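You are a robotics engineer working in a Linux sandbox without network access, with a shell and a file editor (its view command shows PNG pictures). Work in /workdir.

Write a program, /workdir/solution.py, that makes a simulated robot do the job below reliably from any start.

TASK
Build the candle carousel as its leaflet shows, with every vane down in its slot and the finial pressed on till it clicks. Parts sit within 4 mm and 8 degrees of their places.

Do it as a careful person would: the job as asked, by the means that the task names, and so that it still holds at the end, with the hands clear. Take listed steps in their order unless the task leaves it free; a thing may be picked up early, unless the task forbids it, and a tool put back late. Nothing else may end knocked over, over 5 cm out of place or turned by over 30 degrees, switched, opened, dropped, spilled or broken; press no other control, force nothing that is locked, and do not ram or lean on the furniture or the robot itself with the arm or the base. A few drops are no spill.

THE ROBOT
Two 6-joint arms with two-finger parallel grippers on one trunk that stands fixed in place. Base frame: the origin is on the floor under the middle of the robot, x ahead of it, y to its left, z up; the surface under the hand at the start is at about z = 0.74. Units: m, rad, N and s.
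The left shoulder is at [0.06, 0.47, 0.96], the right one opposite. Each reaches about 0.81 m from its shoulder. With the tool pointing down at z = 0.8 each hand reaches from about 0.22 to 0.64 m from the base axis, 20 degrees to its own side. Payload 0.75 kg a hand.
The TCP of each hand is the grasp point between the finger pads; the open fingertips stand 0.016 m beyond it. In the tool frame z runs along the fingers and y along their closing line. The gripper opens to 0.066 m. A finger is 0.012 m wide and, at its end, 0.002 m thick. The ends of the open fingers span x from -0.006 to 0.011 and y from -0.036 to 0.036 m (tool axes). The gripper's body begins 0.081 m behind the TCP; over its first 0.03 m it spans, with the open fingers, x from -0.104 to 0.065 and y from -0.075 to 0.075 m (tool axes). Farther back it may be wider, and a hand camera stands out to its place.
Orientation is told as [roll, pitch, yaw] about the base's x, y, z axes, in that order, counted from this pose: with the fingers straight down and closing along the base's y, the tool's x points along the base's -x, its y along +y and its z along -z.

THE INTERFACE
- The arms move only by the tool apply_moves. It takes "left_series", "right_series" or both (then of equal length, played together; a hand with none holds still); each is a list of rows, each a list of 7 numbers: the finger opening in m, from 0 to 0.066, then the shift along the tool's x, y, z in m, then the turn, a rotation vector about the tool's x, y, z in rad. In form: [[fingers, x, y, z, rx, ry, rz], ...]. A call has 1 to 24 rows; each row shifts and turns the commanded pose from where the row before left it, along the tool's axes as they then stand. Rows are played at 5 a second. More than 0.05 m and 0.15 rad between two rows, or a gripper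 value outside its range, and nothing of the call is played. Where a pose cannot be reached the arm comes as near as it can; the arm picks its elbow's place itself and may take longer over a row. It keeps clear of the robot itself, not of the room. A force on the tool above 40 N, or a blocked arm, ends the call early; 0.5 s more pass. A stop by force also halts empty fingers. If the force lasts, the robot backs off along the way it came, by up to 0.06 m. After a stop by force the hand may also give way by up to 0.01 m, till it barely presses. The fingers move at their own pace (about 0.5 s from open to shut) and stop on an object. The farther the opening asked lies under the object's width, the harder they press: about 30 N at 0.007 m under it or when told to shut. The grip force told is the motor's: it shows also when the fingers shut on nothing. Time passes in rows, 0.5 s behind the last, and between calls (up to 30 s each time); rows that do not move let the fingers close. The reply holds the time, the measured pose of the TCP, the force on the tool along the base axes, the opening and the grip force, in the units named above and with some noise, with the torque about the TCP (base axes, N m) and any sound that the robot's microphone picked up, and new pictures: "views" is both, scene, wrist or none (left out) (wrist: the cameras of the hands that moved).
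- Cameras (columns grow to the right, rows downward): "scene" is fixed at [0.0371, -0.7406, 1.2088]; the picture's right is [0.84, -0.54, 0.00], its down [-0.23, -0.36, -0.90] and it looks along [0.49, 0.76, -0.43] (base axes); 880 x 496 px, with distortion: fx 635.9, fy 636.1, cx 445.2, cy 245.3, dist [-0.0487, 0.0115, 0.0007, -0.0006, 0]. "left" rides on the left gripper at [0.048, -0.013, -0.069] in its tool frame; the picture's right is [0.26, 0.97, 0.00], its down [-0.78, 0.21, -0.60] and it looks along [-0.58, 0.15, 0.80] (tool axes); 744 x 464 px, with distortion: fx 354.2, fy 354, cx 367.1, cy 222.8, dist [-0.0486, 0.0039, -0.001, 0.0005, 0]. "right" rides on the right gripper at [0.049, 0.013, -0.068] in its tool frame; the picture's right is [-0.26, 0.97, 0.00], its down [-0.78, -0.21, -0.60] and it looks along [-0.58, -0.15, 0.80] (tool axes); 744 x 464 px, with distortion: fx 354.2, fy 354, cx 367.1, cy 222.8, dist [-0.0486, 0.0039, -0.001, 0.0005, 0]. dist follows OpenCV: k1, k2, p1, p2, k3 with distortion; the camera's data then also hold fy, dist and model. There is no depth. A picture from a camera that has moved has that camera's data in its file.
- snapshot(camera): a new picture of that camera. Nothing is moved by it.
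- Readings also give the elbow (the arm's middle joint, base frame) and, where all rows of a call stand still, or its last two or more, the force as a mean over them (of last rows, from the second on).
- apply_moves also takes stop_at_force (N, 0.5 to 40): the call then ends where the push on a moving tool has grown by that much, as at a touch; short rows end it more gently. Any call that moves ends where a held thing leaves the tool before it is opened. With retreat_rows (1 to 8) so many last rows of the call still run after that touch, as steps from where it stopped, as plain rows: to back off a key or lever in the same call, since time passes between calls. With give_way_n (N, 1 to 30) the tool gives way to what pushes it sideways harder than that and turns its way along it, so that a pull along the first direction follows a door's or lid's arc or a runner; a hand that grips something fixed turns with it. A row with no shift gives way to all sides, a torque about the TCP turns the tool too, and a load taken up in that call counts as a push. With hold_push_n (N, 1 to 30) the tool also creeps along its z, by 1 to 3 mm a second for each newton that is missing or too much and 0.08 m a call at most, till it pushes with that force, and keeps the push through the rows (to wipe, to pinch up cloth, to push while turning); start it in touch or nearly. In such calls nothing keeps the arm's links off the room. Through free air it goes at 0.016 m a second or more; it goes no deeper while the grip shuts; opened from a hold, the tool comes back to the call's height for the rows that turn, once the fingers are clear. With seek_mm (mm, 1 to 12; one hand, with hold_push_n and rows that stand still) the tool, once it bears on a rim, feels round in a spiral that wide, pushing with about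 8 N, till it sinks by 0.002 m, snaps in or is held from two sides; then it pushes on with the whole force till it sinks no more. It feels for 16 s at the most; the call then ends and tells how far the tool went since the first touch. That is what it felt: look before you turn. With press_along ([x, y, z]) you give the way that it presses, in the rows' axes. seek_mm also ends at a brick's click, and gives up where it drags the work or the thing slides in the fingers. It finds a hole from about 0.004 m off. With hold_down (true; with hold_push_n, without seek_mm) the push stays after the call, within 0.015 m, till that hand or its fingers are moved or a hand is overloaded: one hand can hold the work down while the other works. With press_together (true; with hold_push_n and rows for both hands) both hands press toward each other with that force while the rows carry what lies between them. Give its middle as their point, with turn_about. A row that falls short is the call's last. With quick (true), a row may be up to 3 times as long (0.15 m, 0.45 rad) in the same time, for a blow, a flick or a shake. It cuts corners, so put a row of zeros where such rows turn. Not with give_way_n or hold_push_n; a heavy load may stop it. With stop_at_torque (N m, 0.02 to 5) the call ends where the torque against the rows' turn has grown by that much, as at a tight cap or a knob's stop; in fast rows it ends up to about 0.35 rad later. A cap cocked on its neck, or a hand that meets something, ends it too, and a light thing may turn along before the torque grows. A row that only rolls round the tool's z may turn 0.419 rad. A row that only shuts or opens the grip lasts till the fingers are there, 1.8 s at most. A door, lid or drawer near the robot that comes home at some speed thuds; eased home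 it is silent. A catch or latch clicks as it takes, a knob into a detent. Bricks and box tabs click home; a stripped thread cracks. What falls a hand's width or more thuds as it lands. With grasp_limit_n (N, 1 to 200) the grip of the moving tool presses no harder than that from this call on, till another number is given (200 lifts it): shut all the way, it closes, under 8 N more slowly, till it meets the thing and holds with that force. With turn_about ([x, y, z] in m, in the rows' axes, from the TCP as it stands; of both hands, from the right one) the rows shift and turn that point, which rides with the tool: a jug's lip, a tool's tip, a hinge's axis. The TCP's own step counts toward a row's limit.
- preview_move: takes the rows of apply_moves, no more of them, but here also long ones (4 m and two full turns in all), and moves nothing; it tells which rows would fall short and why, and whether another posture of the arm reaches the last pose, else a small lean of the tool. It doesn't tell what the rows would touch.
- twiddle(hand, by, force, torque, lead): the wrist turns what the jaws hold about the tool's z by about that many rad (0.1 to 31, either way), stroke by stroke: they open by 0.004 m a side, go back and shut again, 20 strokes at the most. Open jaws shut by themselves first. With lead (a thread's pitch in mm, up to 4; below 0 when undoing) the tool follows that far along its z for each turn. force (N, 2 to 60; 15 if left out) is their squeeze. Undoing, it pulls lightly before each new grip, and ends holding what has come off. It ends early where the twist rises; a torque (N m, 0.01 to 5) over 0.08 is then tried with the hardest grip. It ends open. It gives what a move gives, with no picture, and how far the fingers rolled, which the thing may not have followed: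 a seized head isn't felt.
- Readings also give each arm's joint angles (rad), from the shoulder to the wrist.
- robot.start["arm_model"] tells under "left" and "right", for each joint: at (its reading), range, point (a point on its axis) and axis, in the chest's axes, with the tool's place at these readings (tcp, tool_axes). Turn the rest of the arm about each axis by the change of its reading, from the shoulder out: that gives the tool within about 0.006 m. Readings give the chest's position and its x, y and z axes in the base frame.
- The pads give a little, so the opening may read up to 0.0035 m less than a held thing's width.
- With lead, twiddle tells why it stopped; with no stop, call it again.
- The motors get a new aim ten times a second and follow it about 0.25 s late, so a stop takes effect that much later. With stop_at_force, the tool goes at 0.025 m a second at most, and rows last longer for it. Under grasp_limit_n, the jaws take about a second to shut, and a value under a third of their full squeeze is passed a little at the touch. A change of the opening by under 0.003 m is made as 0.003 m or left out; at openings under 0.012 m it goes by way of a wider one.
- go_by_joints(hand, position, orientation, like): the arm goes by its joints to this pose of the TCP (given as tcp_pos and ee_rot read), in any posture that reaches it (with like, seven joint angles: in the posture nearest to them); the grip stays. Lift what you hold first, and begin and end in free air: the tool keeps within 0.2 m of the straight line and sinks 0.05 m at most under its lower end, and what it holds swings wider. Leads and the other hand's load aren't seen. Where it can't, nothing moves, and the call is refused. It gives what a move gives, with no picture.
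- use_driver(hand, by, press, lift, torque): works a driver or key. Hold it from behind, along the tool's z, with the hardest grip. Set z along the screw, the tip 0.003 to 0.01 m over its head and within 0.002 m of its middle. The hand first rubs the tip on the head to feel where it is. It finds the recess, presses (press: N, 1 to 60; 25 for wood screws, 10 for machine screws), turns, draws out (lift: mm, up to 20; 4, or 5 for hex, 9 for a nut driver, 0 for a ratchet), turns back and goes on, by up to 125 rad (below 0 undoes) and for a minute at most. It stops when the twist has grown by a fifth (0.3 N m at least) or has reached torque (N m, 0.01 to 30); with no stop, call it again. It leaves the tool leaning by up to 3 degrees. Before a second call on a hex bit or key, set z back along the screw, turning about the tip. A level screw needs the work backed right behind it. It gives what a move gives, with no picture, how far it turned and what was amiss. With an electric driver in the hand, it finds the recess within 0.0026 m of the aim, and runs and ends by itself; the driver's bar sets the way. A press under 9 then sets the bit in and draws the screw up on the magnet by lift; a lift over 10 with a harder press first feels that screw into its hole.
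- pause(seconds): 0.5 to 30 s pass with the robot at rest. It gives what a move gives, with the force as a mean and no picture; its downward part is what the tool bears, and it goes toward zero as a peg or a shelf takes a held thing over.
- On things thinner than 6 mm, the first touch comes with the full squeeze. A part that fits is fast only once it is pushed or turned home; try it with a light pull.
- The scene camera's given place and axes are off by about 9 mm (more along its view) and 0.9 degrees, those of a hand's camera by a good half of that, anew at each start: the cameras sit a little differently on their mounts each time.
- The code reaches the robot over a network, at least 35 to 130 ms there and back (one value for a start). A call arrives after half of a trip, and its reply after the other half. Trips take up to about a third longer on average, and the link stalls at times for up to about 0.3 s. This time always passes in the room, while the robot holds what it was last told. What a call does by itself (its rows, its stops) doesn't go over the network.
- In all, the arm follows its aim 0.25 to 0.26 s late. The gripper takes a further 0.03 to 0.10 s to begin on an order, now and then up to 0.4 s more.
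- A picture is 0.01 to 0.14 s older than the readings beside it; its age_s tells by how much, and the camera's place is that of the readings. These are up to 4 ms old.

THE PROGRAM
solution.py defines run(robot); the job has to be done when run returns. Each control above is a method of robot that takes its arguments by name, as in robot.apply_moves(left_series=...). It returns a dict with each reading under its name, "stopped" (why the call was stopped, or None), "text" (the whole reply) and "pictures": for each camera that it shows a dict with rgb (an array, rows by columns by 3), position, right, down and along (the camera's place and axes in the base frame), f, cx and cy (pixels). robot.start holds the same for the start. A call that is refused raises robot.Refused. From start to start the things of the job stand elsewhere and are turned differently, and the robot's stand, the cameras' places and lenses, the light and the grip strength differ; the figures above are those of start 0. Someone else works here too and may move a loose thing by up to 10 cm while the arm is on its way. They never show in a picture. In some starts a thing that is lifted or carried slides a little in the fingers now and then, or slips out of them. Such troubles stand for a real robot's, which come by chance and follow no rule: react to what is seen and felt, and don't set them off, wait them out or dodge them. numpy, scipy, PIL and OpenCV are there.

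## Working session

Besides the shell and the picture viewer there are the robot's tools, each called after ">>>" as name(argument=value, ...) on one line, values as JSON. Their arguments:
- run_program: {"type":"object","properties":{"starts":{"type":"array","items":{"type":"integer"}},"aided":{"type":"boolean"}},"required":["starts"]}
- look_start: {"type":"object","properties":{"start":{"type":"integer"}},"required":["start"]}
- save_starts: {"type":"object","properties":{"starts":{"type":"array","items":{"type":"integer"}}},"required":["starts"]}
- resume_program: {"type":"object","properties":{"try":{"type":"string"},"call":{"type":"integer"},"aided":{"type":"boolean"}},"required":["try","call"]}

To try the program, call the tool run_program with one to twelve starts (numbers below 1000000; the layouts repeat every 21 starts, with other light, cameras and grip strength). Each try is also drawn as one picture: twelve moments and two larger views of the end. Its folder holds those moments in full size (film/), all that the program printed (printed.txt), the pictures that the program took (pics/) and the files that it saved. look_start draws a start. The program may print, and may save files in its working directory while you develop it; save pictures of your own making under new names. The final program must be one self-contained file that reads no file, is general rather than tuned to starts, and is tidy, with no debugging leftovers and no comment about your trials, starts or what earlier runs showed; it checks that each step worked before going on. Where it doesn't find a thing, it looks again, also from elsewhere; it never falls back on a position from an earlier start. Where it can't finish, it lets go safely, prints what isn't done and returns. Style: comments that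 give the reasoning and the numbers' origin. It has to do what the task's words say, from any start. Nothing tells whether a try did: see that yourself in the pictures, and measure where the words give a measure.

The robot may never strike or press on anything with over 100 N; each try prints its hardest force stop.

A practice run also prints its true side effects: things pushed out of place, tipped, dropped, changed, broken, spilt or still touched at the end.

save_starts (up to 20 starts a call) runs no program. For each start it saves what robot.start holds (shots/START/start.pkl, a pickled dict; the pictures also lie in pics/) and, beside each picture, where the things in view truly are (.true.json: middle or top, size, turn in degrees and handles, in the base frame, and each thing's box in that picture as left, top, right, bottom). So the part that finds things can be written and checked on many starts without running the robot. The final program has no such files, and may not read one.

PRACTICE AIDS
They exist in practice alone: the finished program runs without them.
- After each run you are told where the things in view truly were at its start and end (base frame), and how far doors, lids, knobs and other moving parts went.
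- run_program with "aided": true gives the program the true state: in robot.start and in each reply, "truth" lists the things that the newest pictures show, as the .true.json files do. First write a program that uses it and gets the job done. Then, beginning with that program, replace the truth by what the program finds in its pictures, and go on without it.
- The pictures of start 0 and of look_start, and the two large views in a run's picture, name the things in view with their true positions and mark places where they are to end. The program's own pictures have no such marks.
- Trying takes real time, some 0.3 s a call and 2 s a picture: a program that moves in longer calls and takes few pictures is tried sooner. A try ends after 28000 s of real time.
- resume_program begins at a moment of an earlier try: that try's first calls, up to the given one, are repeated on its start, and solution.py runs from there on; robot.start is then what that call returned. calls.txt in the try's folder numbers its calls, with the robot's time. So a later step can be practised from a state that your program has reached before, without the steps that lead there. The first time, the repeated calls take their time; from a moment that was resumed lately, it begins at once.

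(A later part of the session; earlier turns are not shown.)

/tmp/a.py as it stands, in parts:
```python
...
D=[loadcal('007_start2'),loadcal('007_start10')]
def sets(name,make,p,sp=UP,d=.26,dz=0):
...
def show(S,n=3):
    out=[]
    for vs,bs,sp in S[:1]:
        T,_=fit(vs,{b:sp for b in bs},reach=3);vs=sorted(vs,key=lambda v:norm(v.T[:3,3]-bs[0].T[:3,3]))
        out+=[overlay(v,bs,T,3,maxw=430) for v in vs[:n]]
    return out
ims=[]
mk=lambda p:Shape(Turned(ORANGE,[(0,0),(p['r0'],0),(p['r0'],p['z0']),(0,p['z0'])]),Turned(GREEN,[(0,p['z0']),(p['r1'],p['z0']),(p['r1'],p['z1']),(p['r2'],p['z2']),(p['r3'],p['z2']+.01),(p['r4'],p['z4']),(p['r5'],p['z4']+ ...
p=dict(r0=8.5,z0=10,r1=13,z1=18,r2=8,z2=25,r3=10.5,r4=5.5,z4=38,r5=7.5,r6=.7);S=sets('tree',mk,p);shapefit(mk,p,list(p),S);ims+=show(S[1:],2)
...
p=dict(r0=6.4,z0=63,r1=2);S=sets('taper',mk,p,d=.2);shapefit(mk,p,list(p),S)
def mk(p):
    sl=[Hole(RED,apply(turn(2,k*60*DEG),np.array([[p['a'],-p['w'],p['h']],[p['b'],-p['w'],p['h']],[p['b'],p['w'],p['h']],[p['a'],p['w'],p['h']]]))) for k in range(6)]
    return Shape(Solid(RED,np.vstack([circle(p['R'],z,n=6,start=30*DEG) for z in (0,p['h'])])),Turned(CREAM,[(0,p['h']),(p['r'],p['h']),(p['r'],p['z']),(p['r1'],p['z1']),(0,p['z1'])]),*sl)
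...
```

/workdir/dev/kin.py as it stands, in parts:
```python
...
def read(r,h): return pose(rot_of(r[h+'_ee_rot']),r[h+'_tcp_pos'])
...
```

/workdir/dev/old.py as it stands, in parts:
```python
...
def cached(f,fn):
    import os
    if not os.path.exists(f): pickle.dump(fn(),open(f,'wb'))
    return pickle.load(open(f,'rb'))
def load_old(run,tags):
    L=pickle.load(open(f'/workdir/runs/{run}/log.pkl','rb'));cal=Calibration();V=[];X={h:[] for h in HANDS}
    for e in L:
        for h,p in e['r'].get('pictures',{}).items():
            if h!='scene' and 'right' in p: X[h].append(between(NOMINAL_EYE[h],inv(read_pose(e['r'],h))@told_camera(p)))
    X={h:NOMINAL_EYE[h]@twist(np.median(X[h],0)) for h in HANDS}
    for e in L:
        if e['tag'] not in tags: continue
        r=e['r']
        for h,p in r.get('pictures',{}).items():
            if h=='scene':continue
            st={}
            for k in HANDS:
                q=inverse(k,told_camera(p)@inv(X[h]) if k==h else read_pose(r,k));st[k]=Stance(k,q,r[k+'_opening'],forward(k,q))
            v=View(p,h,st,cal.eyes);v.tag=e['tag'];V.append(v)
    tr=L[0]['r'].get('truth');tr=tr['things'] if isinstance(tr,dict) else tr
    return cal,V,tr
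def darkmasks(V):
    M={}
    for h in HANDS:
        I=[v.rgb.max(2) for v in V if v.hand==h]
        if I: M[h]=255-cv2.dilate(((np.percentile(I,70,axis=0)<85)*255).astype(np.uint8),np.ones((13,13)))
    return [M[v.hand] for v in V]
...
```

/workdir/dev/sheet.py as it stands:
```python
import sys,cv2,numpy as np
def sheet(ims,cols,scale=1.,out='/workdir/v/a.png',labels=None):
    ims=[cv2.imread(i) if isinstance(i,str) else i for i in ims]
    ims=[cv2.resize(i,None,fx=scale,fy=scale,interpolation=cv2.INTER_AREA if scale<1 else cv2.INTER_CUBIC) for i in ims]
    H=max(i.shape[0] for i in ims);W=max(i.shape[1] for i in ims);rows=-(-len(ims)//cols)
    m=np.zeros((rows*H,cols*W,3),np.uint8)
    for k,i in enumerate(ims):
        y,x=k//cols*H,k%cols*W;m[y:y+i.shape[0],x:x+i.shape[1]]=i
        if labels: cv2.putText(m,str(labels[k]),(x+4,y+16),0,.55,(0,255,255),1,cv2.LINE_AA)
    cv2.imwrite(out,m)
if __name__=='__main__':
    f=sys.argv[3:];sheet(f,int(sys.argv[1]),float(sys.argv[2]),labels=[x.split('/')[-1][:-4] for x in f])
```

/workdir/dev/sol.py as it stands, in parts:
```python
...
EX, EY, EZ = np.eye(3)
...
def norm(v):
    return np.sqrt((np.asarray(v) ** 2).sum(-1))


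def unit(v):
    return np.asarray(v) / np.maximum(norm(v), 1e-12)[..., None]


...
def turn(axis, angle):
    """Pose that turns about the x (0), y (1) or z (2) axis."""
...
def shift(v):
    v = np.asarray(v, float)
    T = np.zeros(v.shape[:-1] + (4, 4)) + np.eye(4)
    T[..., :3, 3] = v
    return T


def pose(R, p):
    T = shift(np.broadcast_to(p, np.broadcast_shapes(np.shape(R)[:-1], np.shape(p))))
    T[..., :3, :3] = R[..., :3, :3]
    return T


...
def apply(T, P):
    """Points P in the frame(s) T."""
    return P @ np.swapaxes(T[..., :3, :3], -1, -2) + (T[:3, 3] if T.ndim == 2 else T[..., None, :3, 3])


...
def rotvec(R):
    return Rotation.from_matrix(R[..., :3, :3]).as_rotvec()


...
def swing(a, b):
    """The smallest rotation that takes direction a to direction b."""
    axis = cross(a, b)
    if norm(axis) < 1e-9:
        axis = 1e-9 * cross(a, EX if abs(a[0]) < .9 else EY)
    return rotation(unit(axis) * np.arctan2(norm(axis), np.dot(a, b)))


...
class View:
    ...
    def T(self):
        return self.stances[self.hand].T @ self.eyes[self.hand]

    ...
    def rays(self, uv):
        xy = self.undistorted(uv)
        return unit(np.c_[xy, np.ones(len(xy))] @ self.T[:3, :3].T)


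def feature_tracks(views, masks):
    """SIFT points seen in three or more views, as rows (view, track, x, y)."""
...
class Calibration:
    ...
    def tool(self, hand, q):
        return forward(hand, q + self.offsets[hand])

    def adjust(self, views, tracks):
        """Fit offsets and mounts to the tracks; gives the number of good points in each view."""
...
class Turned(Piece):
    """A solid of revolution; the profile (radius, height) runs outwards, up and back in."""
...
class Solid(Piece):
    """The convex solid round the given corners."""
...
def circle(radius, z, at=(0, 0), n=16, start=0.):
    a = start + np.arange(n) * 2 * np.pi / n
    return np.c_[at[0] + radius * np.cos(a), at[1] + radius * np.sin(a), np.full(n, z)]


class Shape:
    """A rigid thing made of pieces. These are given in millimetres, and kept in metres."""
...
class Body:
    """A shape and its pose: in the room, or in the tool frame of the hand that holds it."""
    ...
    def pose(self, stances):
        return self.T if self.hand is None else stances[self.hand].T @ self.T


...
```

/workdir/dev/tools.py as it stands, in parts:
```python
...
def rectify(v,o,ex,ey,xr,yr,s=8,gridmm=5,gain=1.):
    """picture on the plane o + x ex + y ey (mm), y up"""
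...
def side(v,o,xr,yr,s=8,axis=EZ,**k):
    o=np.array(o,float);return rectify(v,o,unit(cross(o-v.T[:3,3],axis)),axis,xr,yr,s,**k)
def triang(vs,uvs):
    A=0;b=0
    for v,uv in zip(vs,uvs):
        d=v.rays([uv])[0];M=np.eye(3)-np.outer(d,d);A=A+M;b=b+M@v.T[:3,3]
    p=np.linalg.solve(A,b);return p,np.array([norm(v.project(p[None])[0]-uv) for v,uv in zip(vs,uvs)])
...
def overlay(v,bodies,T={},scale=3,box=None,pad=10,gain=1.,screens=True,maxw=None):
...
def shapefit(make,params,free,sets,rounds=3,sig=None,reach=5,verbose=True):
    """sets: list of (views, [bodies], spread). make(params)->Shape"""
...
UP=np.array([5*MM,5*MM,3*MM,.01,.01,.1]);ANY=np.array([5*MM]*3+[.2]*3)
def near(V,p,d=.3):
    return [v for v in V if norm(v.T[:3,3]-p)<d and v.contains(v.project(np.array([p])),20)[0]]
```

View /workdir/v/a.png

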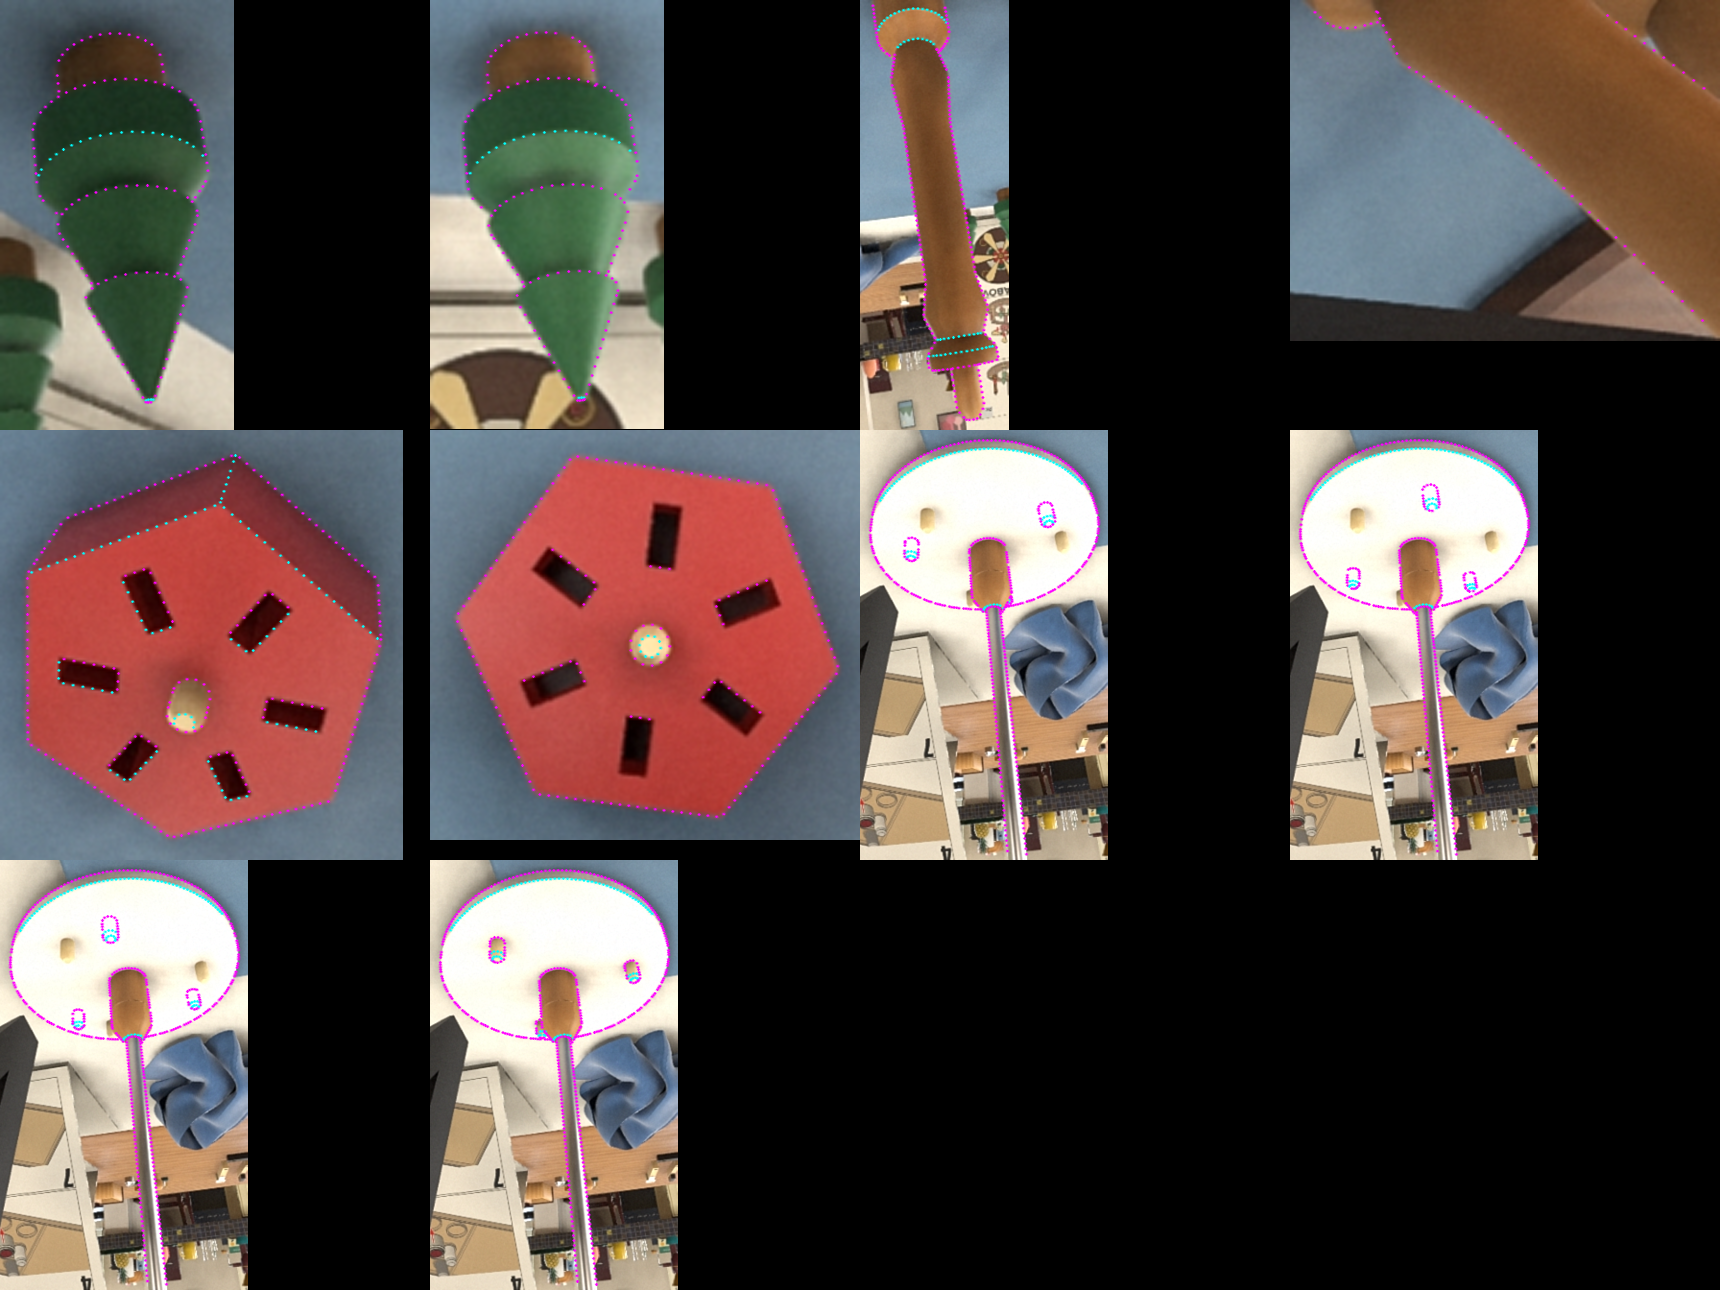

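```bash
cd /workdir; python - <<'EOF'
s=open('/tmp/a.py').read()
head=s[:s.index('mk=lambda')];plat=s[s.index("def mk(p):\n    h=p['h'];return Shape(Turned(WHITE"):s.index('for A0')]
open('/tmp/head.py','w').write(head)
open('/tmp/b.py','w').write(head+plat+'''
A0=90;S=sets('platter',mk,p,ANY*[1,1,1,.2,.2,1],dz=0,d=.3);shapefit(mk,p,list(p),S)
def mk(p):
    h=p['h'];P=[Turned(WALNUT,[(0,0),(p['R'],0),(p['R'],p['h0']),(p['R1'],h),(0,h)],step=2),Turned(BRASS,[(0,h),(p['rw'],h),(p['rw'],p['zw']),(0,p['zw'])]),Turned(STEEL,[(0,p['zw']),(p['rs'],p['zw']),(p['rs'],p['zs']),(p['rt'],p['zt']),(0,p['zt'])])]
    P+=[Turned(CREAM,[(0,h),(p['rp'],h),(p['rp'],p['zp']),(p['rq'],p['zq']),(0,p['zq'])],at=c) for c in circle(p['P'],0,n=2,start=90*DEG)]
    P+=[Turned(BRASS,[(0,h),(p['rf'],h),(p['rf'],p['zf']),(p['rc'],p['zf']),(p['rc'],p['zc']),(p['rb'],p['zc']),(p['rb'],h+2)],at=(a*p['cx'],b*p['cy'],0)) for a in(-1,1) for b in (-1,1)]
    return Shape(*P)
p=dict(R=100,R1=96,h0=13,h=16,rw=8,zw=19,rs=3,zs=39,rt=1.5,zt=41,P=82,rp=4,zp=31,rq=2,zq=33,rf=15,zf=17,rc=10,zc=30,rb=7,cx=58,cy=58)
S=[]
for (cal,V,tr),c in zip(D,([.488,.032,.748],None)):
    if c is None: c=np.r_[np.array([t for t in tr if 'post' in t['name']][0]['centre'][:2])+[.113,.174],.749]
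    b=Body(mk(p),shift(c));vs=near(V,np.array(c),.33);fit(vs,{b:UP},reach=12);fit(vs,{b:UP},reach=8);S.append((vs,[b],UP*[1,1,.2,1,1,1]));b.T[2,3]=c[2]
p=shapefit(mk,p,list(p),S,rounds=2,sig=dict(R=4,R1=4));p=shapefit(mk,p,list(p),S,sig=dict(R=4,R1=4))
for s in S: print(s[1][0].T[:3,3]*1e3,rotvec(s[1][0].T)/DEG)
vs,bs,sp=S[0];T,_=fit(vs,{bs[0]:sp},reach=3);V=D[0][1]
ims=[overlay(V[i],bs,T,1.3,box=[150,0,600,330]) for i in (33,35,38)]
A=np.array
ims+=[rectify(V[41],A([.324,.241,.755]),turn(2,-110*DEG)[:3,0],turn(2,-110*DEG)[:3,1],(-55,55),(-25,35),5),rectify(V[45],A([.43,.23,.768]),EX,EY,(-55,55),(-25,35),5),rectify(V[49],A([.42,.16,.756]),EX,EY,(-40,40),(-30,30),7)]
sheet(ims,3)
''')
EOF
./py /tmp/b.py
```

```text
platter 3 [ 0.96  1.17 -1.12] 0.91
platter 10 [3.22 1.85 1.87] 0.78
med px 0.18 h=4.88(0.05) R=54.16(0.06) rb=8.91(0.03) zb=33.28(0.11) rc=3.97(0.07) zc=39.41(0.09) rs=3.01(0.01) zs=161.81(0.26) rt=0.75(0.10) zt=165.07(0.20) rp=2.88(0.03) zp=13.03(0.11) rq=1.57(0.04) zq=15.24(0.08) P=36.11(0.05)
med px 0.29 R=100.77(0.05) R1=98.80(0.05) h0=16.98(0.05) h=17.81(0.05) rw=7.99(0.02) zw=19.91(0.06) rs=2.62(0.03) zs=40.91(0.10) rt=1.57(0.04) zt=42.51(0.07) P=81.11(0.04) rp=4.06(0.01) zp=30.73(0.07) rq=2.67(0.03) zq=32.80(0.06) rf=14.84(0.01) zf=18.96(0.05) rc=9.50(0.01) zc=30.63(0.05) rb=6.60(0.01) cx=58.72(0.03) cy=58.73(0.03)
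med px 0.22 R=101.31(0.05) R1=96.90(0.56) h0=17.18(0.05) h=19.19(0.05) rw=7.90(0.02) zw=20.07(0.06) rs=2.64(0.02) zs=40.88(0.08) rt=1.60(0.03) zt=42.88(0.07) P=81.52(0.04) rp=4.08(0.02) zp=30.82(0.08) rq=2.70(0.03) zq=33.09(0.06) rf=14.97(0.01) zf=19.21(0.05) rc=9.54(0.01) zc=30.90(0.05) rb=6.64(0.01) cx=59.05(0.03) cy=59.05(0.03)
[487.64  32.25 746.23] [-0.1   0.24  0.04]
[440.71  82.34 748.72] [ 0.07 -0.15  0.03]
```

View /workdir/v/a.png

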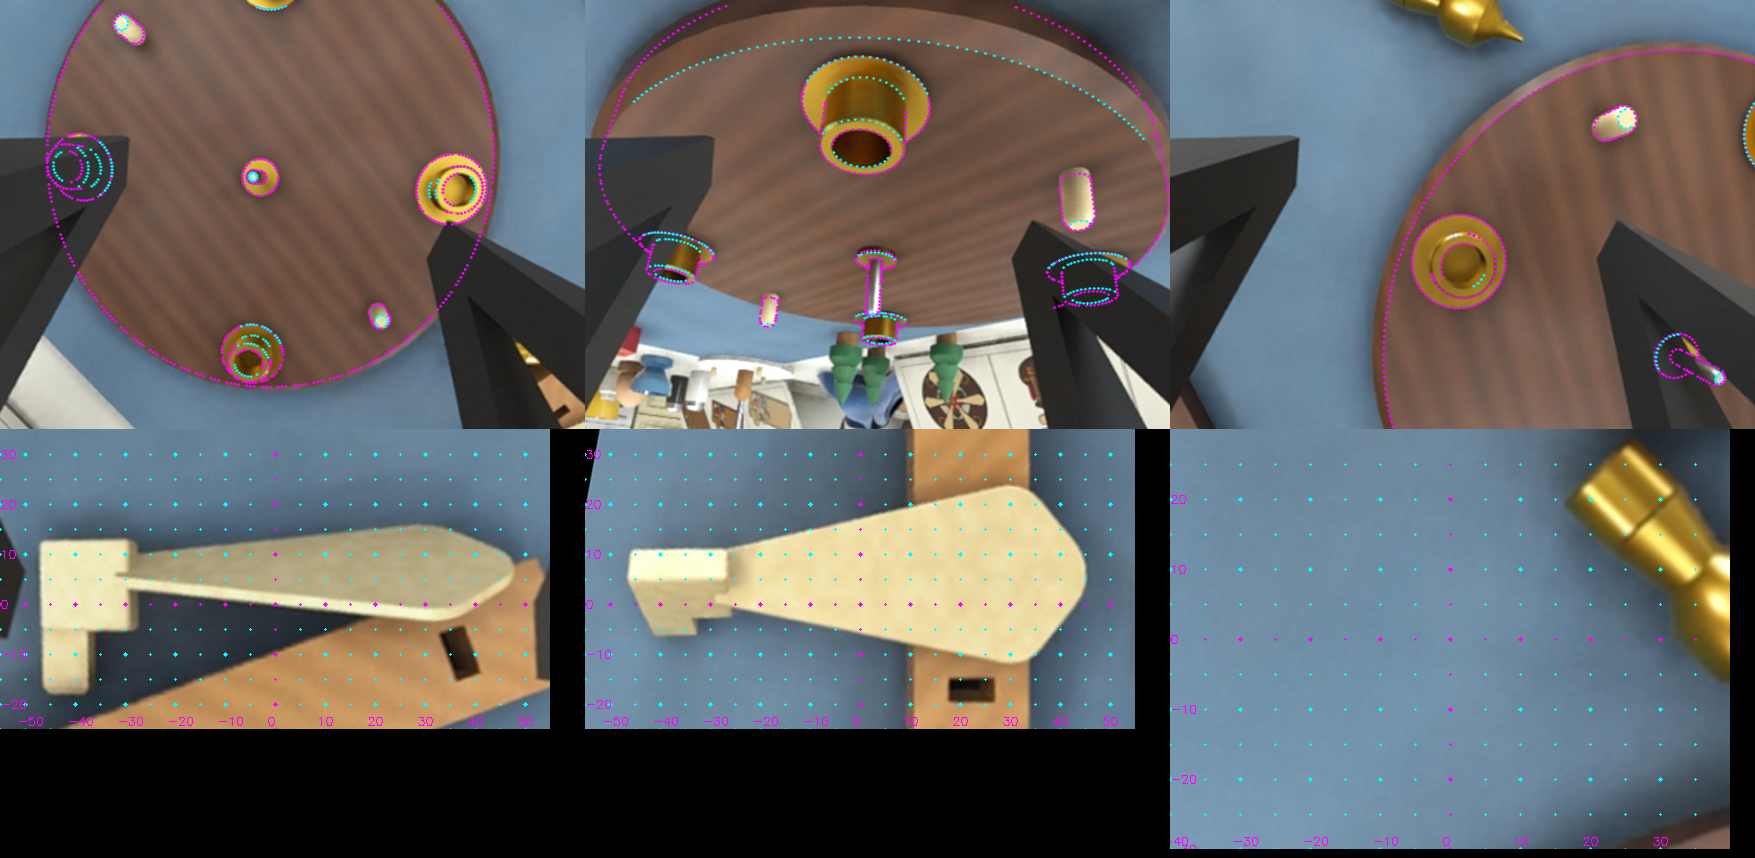

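```bash
cd /workdir; cat /tmp/head.py > /tmp/c.py; cat >> /tmp/c.py <<'EOF'
def mk(p):
    h=p['h'];P=[Turned(WALNUT,[(0,0),(p['R'],0),(p['R'],p['h0']),(p['R1'],h),(0,h)],step=2),Turned(BRASS,[(0,h),(p['rw'],h),(p['rw'],p['zw']),(0,p['zw'])]),Turned(STEEL,[(0,p['zw']),(p['rs'],p['zw']),(p['rs'],p['zs']),(p['rt'],p['zt']),(0,p['zt'])])]
    P+=[Turned(CREAM,[(0,h),(p['rp'],h),(p['rp'],p['zp']),(p['rq'],p['zq']),(0,p['zq'])],at=c) for c in circle(p['P'],0,n=2,start=90*DEG)]
    P+=[Turned(BRASS,[(0,h),(p['rf'],h),(p['rf'],p['zf']),(p['rc'],p['zf']),(p['rc'],p['zc']),(p['rb'],p['zc']),(p['rb'],h+2)],at=(a*p['cx'],b*p['cx'],0)) for a in(-1,1) for b in (-1,1)]
    return Shape(*P)
p=dict(R=105,R1=100,h0=13,h=16,rw=8,zw=18,rs=2.6,zs=39,rt=1.5,zt=41,P=82,rp=4,zp=29,rq=2.7,zq=31,rf=15,zf=17,rc=9.5,zc=29,rb=6.6,cx=59.4)
S=[]
for (cal,V,tr),c in zip(D,([.4876,.0322,.7475],[.4407,.0823,.7498])):
    b=Body(mk(p),shift(c));vs=near(V,np.array(c),.33);S.append((vs,[b],UP*[1,1,.2,1,1,1]))
p=shapefit(mk,p,list(p),S,rounds=4,sig=dict(R=4,R1=4),reach=6)
for s in S: print(s[1][0].T[:3,3]*1e3,rotvec(s[1][0].T)/DEG)
vs,bs,sp=S[0];T,_=fit(vs,{bs[0]:sp},reach=3);V=D[0][1]
ims=[overlay(V[i],bs,T,1.3,box=[150,0,600,330]) for i in (35,)]
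def mk(p):
    o=[(p['x0'],p['w0']),(p['x1'],p['w1']),(p['x2'],p['w2']),(p['x3'],p['w3']),(p['x4'],p['w4'])]
    B=apply(shift([0,0,p['zb']])@turn(0,p['pitch']*DEG),np.array([(x,s*w,t*p['t']) for x,w in o for s in(1,-1) for t in(1,-1)]))
    c=p['c'];tab=np.vstack([box((-p['a'],p['a']),(-p['b'],p['b']),(0,p['d']+p['cz'])),box((c-p['a'],p['a']-c),(p['cy']-p['b'],p['b']-p['cy']),(p['d'],))])
    return Shape(Solid(CREAM,box((p['r0'],p['r1']),(-p['ry'],p['ry']),(0,p['rz']))),Solid(CREAM,tab),Solid(CREAM,B))
p=dict(x0=10,w0=4.5,x1=70,w1=17.5,x2=76,w2=17,x3=85,w3=7,x4=87.5,w4=1.5,zb=11,pitch=30,t=1.2,c=1,a=4.5,b=2,d=-12.5,cz=1.5,cy=.8,r0=-4.5,r1=14.5,ry=3.5,rz=18)
S=[]
for (cal,V,tr),off in zip(D,([.0005,.001,-.0005],[.003,.002,.0015])):
    for t in tr:
        if 'vane' in t['name']:
            c=np.array(t['centre'])+off;vs=near(V,c,.2);best=None
            if len(vs)<3: continue
            for sg in(1,-1):
                b=Body(mk(p),shift(c)@turn(2,t['yaw']*DEG)@turn(0,sg*t['tilt']*DEG)@shift([-.0415,0,-.005]));fit(vs,{b:ANY},reach=10);fit(vs,{b:ANY})
                if best is None or b.match>best.match:best=b
            print(t['centre'],t['tilt'],len(vs),best.match)
            if best.match>.45:S.append((vs,[best],ANY))
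p=shapefit(mk,p,list(p),S,rounds=4)
ims+=show(S,2)+show(S[1:],2)
V=D[0][1]
ims+=[cv2.resize(V[i].rgb[60:260,270:470,::-1],None,fx=2.15,fy=2.15,interpolation=cv2.INTER_CUBIC) for i in (49,50,51)]
sheet(ims,4)
EOF
./py /tmp/c.py
```

```text
med px 0.20 R=105.72(0.05) R1=97.32(0.10) h0=9.03(0.03) h=15.05(0.03) rw=7.95(0.02) zw=16.05(0.04) rs=2.77(0.02) zs=36.75(0.15) rt=1.60(0.04) zt=38.97(0.06) P=81.84(0.04) rp=4.13(0.01) zp=26.81(0.07) rq=2.71(0.02) zq=29.12(0.05) rf=15.04(0.01) zf=15.16(0.03) rc=9.65(0.01) zc=26.84(0.03) rb=6.64(0.01) cx=59.29(0.03)
[488.05  31.96 749.76] [-0.11  0.25  0.04]
[441.19  81.99 752.18] [ 0.03 -0.15  0.03]
[0.324, 0.241, 0.759] 86 6 0.7195360619452315
[0.43, 0.23, 0.761] 28 11 0.7088151617726851
[0.294, 0.4, 0.767] 2 5 0.607806905492223
[0.311, 0.334, 0.758] 79 9 0.7933648048750734
[0.328, 0.295, 0.758] 83 10 0.7871392766278269
med px 0.16 x0=11.18(0.05) w0=5.01(0.02) x1=70.97(0.12) w1=18.30(0.03) x2=75.65(0.10) w2=16.86(0.07) x3=85.05(0.15) w3=5.86(0.18) x4=86.74(0.08) w4=2.04(0.16) zb=11.87(0.03) pitch=28.14(0.08) t=1.16(0.01) c=1.20(0.08) a=4.79(0.02) b=2.15(0.03) d=-13.22(0.04) cz=1.66(0.08) cy=1.16(0.07) r0=-4.47(0.02) r1=13.83(0.03) ry=3.21(0.02) rz=17.69(0.03)
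```

View /workdir/v/a.png

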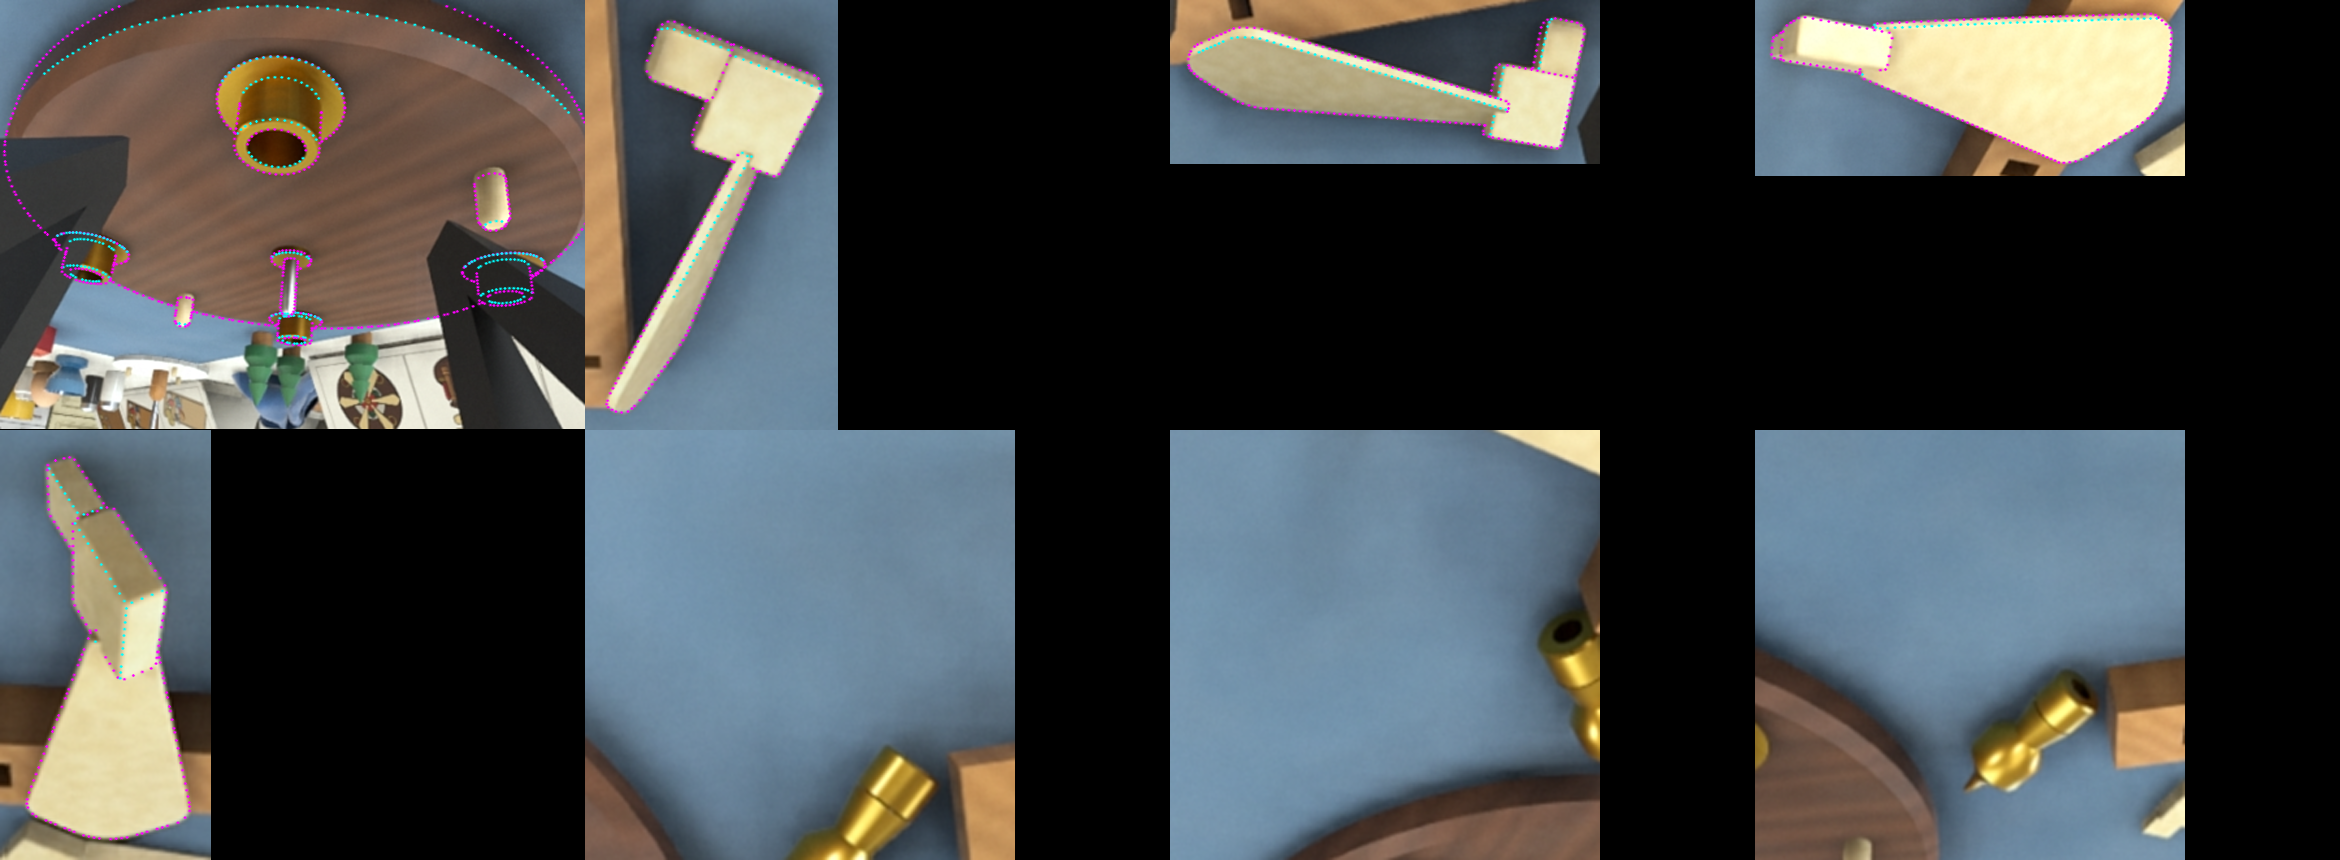

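```bash
cd /workdir; python - <<'EOF'
s=open('/tmp/c.py').read()
s=s[:s.index("def mk(p):\n    o=[")]
s=s.replace("R=105,R1=100,h0=13","R=106,R1=102,h0=12").replace("UP*[1,1,.2,1,1,1]","UP*[1,1,.01,.1,.1,1]").replace("reach=6)","reach=3)").replace("sig=dict(R=4,R1=4)","sig=dict(h=.02)")
s+='''
V=D[0][1]
a,e=triang([V[49],V[50],V[51]],[np.array(x)/2.15+[270,60] for x in ((908-585,768-430),(1567-1170,631-430),(2078-1755,688-430))]);print(a,e)
d=V[51].rays([np.array((1966-1755,790-430))/2.15+[270,60]])[0];c=V[51].T[:3,3];b=c+d*(.7565-c[2])/d[2];print(b,norm(b-a));ax=unit(b-a)
ims+=[side(V[49],a,(-15,15),(-5,50),10,axis=ax)]
def mk(p): return Shape(Turned(BRASS,[(p['rb'],8),(p['rb'],0),(p['r0'],0),(p['r0'],p['z0']),(p['r1'],p['z1']),(p['r2'],p['z2']),(p['r3'],p['z3']),(p['r4'],p['z4']),(p['r5'],p['z5']),(p['r6'],p['z6']),(.4,p['z7']),(0,p['z7'])],step=1.2))
p=dict(rb=3,r0=6.3,z0=10,r1=4,z1=20,r2=7,z2=24,r3=8,z3=28,r4=6.5,z4=33,r5=3,z5=36,r6=1.8,z6=38,z7=44)
B=Body(mk(p),pose(swing(EZ,ax),a));S=[(near(V,a,.22),[B],ANY)];print(len(S[0][0]))
p=shapefit(mk,p,list(p),S,rounds=5);ims+=show(S,3);print(B.T[:3,3],B.T[:3,2])
sheet(ims,5)
from old import load_old
cal,W,_=load_old('006_start7',('own','grip'))
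sheet([v.rgb[...,::-1] for v in W if v.tag=='own'][0:7:3]+[v.rgb[...,::-1] for v in W if v.tag=='grip'][:3],3,.8,out='/workdir/v/b.png')
'''
open('/tmp/d.py','w').write(s)
EOF
./py /tmp/d.py
```

```text
med px 0.23 R=105.64(0.03) R1=101.65(0.03) h0=11.85(0.03) h=16.04(0.02) rw=8.06(0.02) zw=18.91(0.04) rs=2.76(0.03) zs=39.44(0.18) rt=1.61(0.03) zt=41.83(0.05) P=81.80(0.03) rp=4.11(0.01) zp=29.70(0.08) rq=2.74(0.02) zq=31.94(0.04) rf=14.99(0.01) zf=18.01(0.03) rc=9.60(0.01) zc=29.79(0.02) rb=6.63(0.01) cx=59.26(0.02)
[487.99  32.   747.29] [-0.1   0.24  0.04]
[441.13  82.04 749.68] [ 0.05 -0.13  0.03]
[0.44 0.18 0.75] [0.88 0.8  0.73]
[0.48 0.15 0.76] 0.04728181017638288
12
med px 0.41 rb=3.22(0.07) r0=6.64(0.09) z0=8.98(0.50) r1=4.97(0.09) z1=20.53(0.27) r2=6.66(0.57) z2=23.28(1.21) r3=8.73(0.12) z3=28.42(0.24) r4=8.34(0.13) z4=34.25(0.09) r5=2.70(0.22) z5=35.54(0.13) r6=2.46(0.24) z6=40.95(0.55) z7=43.28(0.17)
[0.44 0.18 0.75] [ 0.68 -0.72  0.08]Traceback (most recent call last):
  File "/tmp/d.py", line 44, in <module>
    cal,W,_=load_old('006_start7',('own','grip'))
            ~~~~~~~~^^^^^^^^^^^^^^^^^^^^^^^^^^^^^
  File "/workdir/dev/old.py", line 13, in load_old
    if h!='scene' and 'right' in p: X[h].append(between(NOMINAL_EYE[h],inv(read_pose(e['r'],h))@told_camera(p)))
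                                                                           ~~~~~~~~~^^^^^^^^^^
  File "/workdir/dev/sol.py", line 174, in read_pose
    R = Rotation.from_euler('xyz', reply[hand + '_ee_rot']).as_matrix()
                                   ~~~~~^^^^^^^^^^^^^^^^^^
KeyError: 'right_ee_rot'
```

View /workdir/v/a.png

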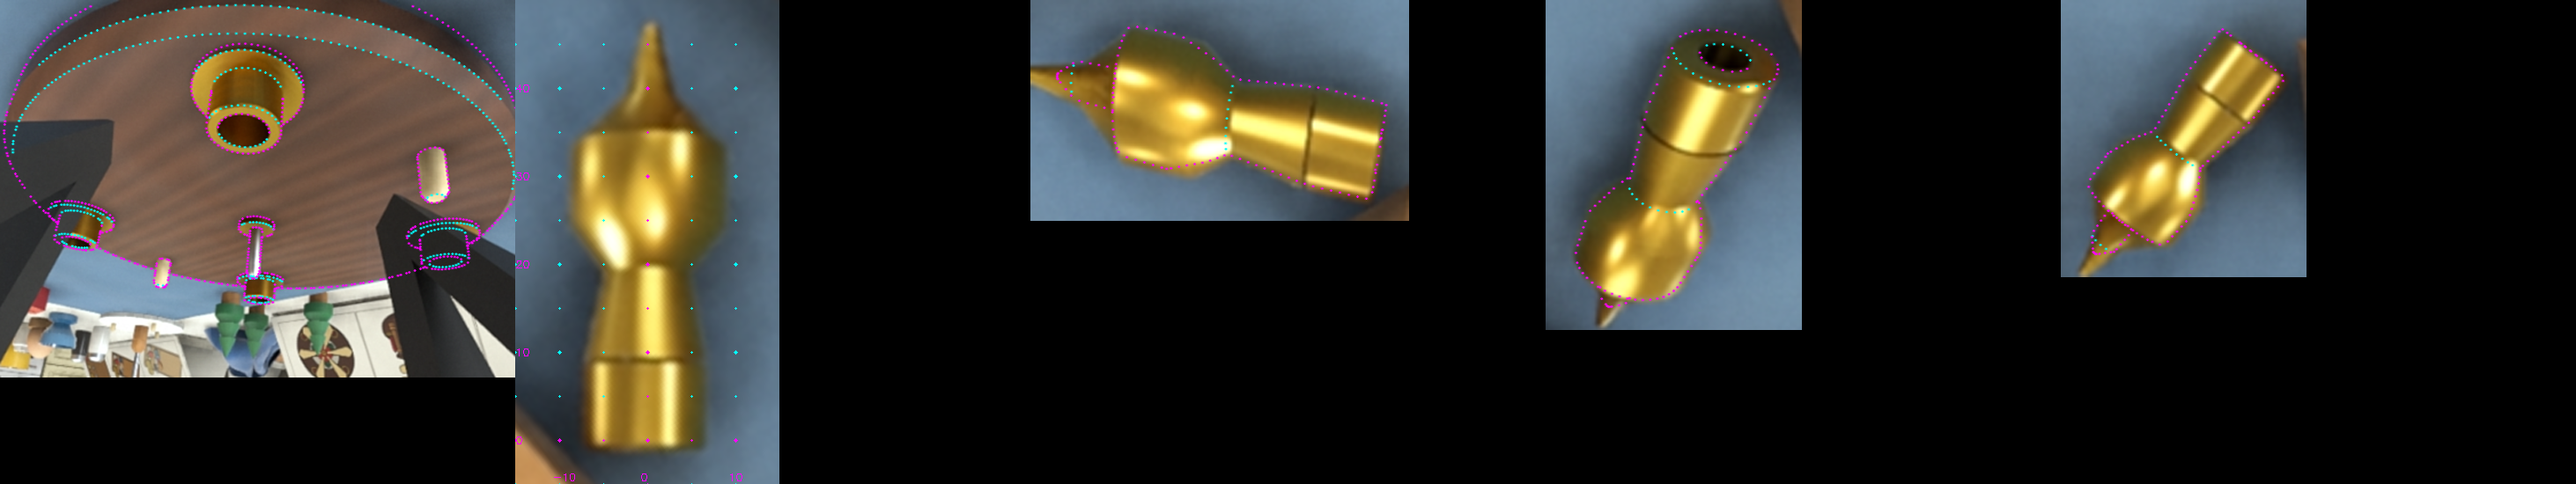

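View /workdir/v/b.png

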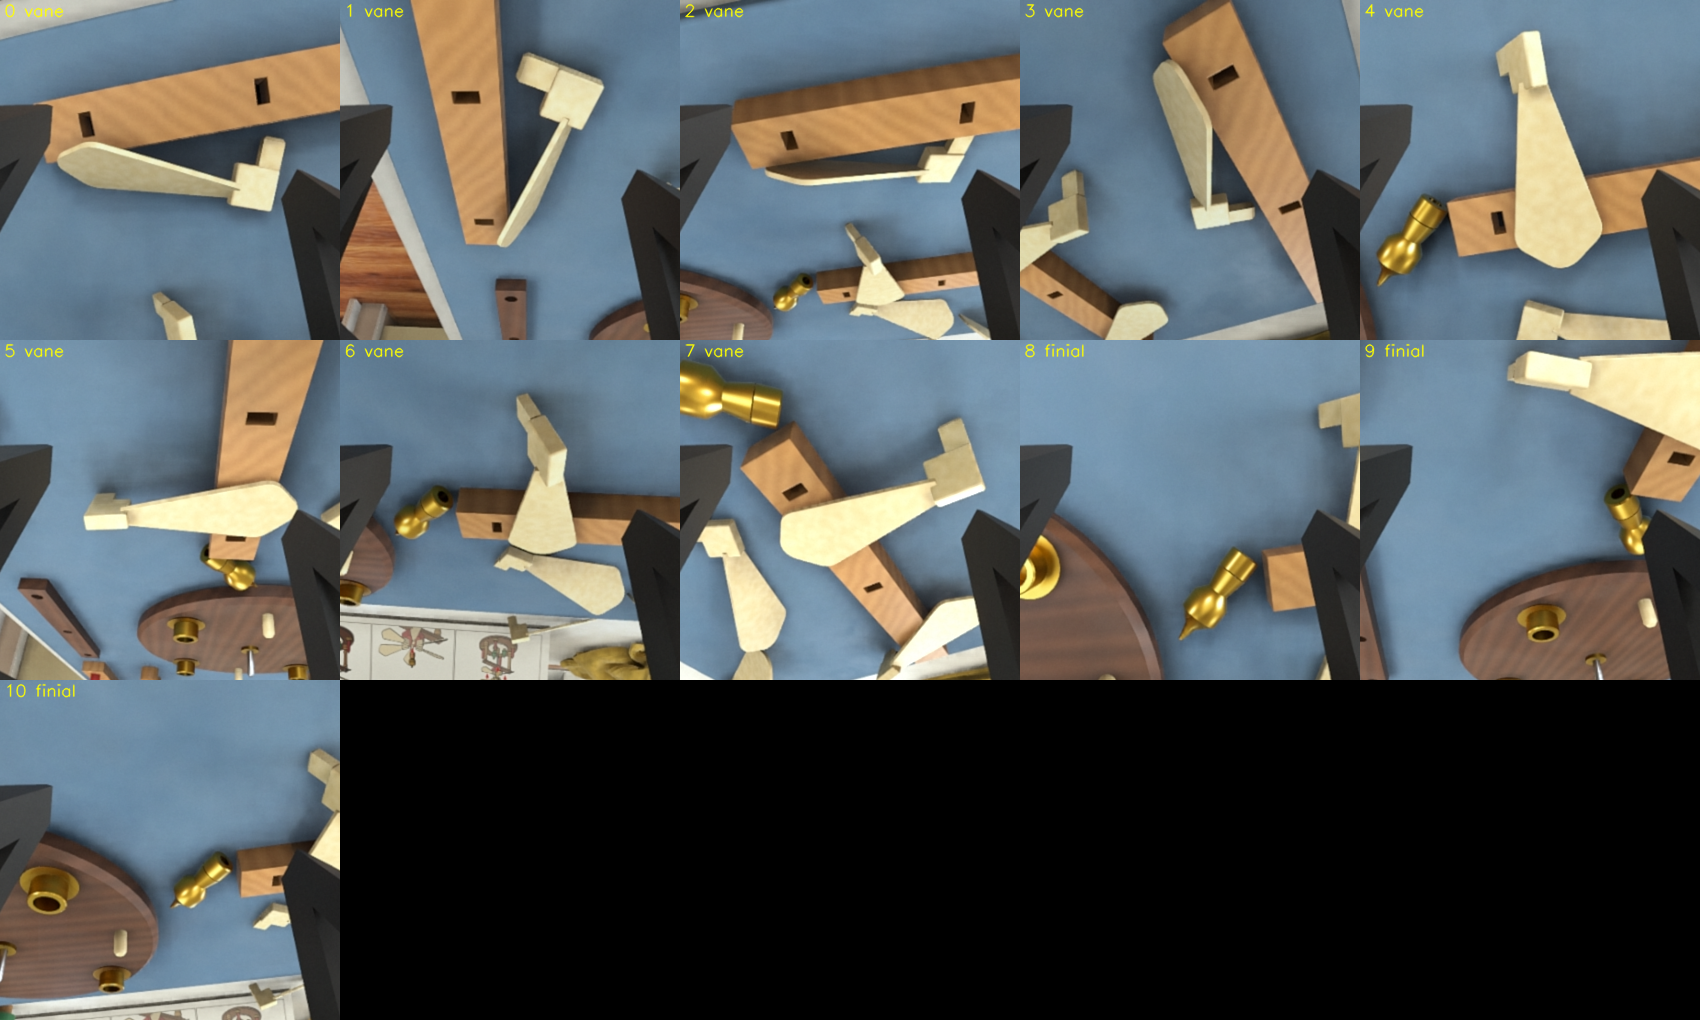

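```bash
cd /workdir; sed -i 's/rm -f v\/a.png/rm -f v\/a.png v\/b.png/' py; python - <<'EOF'
s=open('dev/old.py').read()
s=s.replace("    for e in L:\n        for h,p in e['r']","    for a,b in zip(L,L[1:]):\n        if 'left_ee_rot' not in b['r'] or 'right_ee_rot' not in b['r']: b['r']={**{k:v for k,v in a['r'].items() if k!='pictures'},**b['r']}\n    for e in L:\n        for h,p in e['r']",1)
open('dev/old.py','w').write(s)
s=open('/tmp/d.py').read()
s=s[:s.index("from old")]
s=s.replace("p=shapefit(mk,p,list(p),S,rounds=4,sig=dict(h=.02),reach=3)","").replace("p=dict(rb=3,r0=6.3,z0=10,r1=4,z1=20,r2=7,z2=24,r3=8,z3=28,r4=6.5,z4=33,r5=3,z5=36,r6=1.8,z6=38,z7=44)","p=dict(rb=3.2,r0=7,z0=10,r1=5,z1=20.5,r3=9,z3=26,r4=9,z4=34,r5=3,z5=39,z7=48)").replace("(p['r2'],p['z2']),","").replace("(p['r6'],p['z6']),","").replace("sheet(ims,5)","")
open('/tmp/d.py','w').write(s)
EOF
./py /tmp/d.py | tail -2; ./py dev/old.py >/dev/null; cat > /tmp/e.py <<'EOF'
from tools import *
from old import *
for run in ('006_start2','006_start7','006_start9'):
    cal,W,tr=load_old(run,('own','grip','cal','start'));C=[v for v in W if v.tag in('cal','start')]
    K=cached(f'/workdir/runs/{run}/K.pkl',lambda:feature_tracks(C,darkmasks(C)));n=cal.adjust(C,K);print((cal.x[:24]*1e3).reshape(4,6))
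    for v in W:
        for h,s in v.stances.items():
            if h!=v.hand or v not in C: s.T=cal.tool(h,s.q)
    pickle.dump((cal,W,tr),open(f'/workdir/runs/{run}/cal.pkl','wb'))
    if run=='006_start7':
        g=lambda im:np.clip(255*(im[...,::-1]/255.)**.6,0,255).astype(np.uint8)
        sheet([g(v.rgb) for v in W if v.tag=='own'][0:7:3]+[g(v.rgb) for v in W if v.tag=='grip'][:3],3,.85)
        print([(v.tag,v.hand,v.stances['left'].opening) for v in W if v not in C])
EOF
./py /tmp/e.py
```

```text
med px 0.35 rb=3.47(0.07) r0=7.12(0.04) z0=8.85(0.26) r1=5.20(0.04) z1=20.01(0.05) r3=9.02(0.05) z3=25.55(0.14) r4=9.20(0.03) z4=34.38(0.07) r5=3.36(0.08) z5=39.38(0.06) z7=48.24(0.12)
[0.44 0.18 0.75] [ 0.69 -0.72  0.08]
[[-10.97   5.14   1.25  39.32 -12.76  54.12]
 [ -0.36   4.5    1.53   9.21 -11.38   8.76]
 [  7.49   9.2   -6.75 -17.53  -4.15 -23.26]
 [  2.92   1.47  -0.58  -1.13   5.28  -5.85]]
[[ 17.62  -3.1   -0.38 -50.99  32.14 -20.79]
 [  8.13  -7.75   2.08  -2.31   2.06 -12.02]
 [-14.51  -2.42   0.02  38.84  28.26 -12.54]
 [ -1.     6.4   -5.64 -12.08  -5.72  -7.18]]
[('own', 'left', 0.0659), ('grip', 'right', 0.0659), ('grip', 'right', 0.0659), ('grip', 'right', 0.0659), ('own', 'left', 0.0659), ('grip', 'right', 0.0659), ('grip', 'right', 0.0659), ('grip', 'right', 0.0659), ('own', 'left', 0.0659), ('grip', 'right', 0.0659), ('grip', 'right', 0.0659), ('grip', 'right', 0.0659), ('own', 'left', 0.0659), ('grip', 'right', 0.0659), ('grip', 'right', 0.0659), ('grip', 'right', 0.0659), ('own', 'left', 0.05), ('grip', 'right', 0.05), ('own', 'left', 0.0349), ('grip', 'right', 0.0349), ('own', 'left', 0.0241), ('grip', 'right', 0.0241), ('own', 'left', 0.013), ('grip', 'right', 0.013), ('own', 'left', 0.0061), ('grip', 'right', 0.0061), ('own', 'left', 0.0), ('grip',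 'right', 0.0), ('own', 'left', 0.0659), ('grip', 'right', 0.0659)]
[[-31.65  12.24   1.24  84.83   0.63   5.12]
 [ -5.28  -1.02  -4.38   6.65   6.6   10.99]
 [ 25.79   4.56  15.25 -71.17 -11.73  12.99]
 [  0.34  -2.71  -5.04  -7.66   2.2    5.64]]
```

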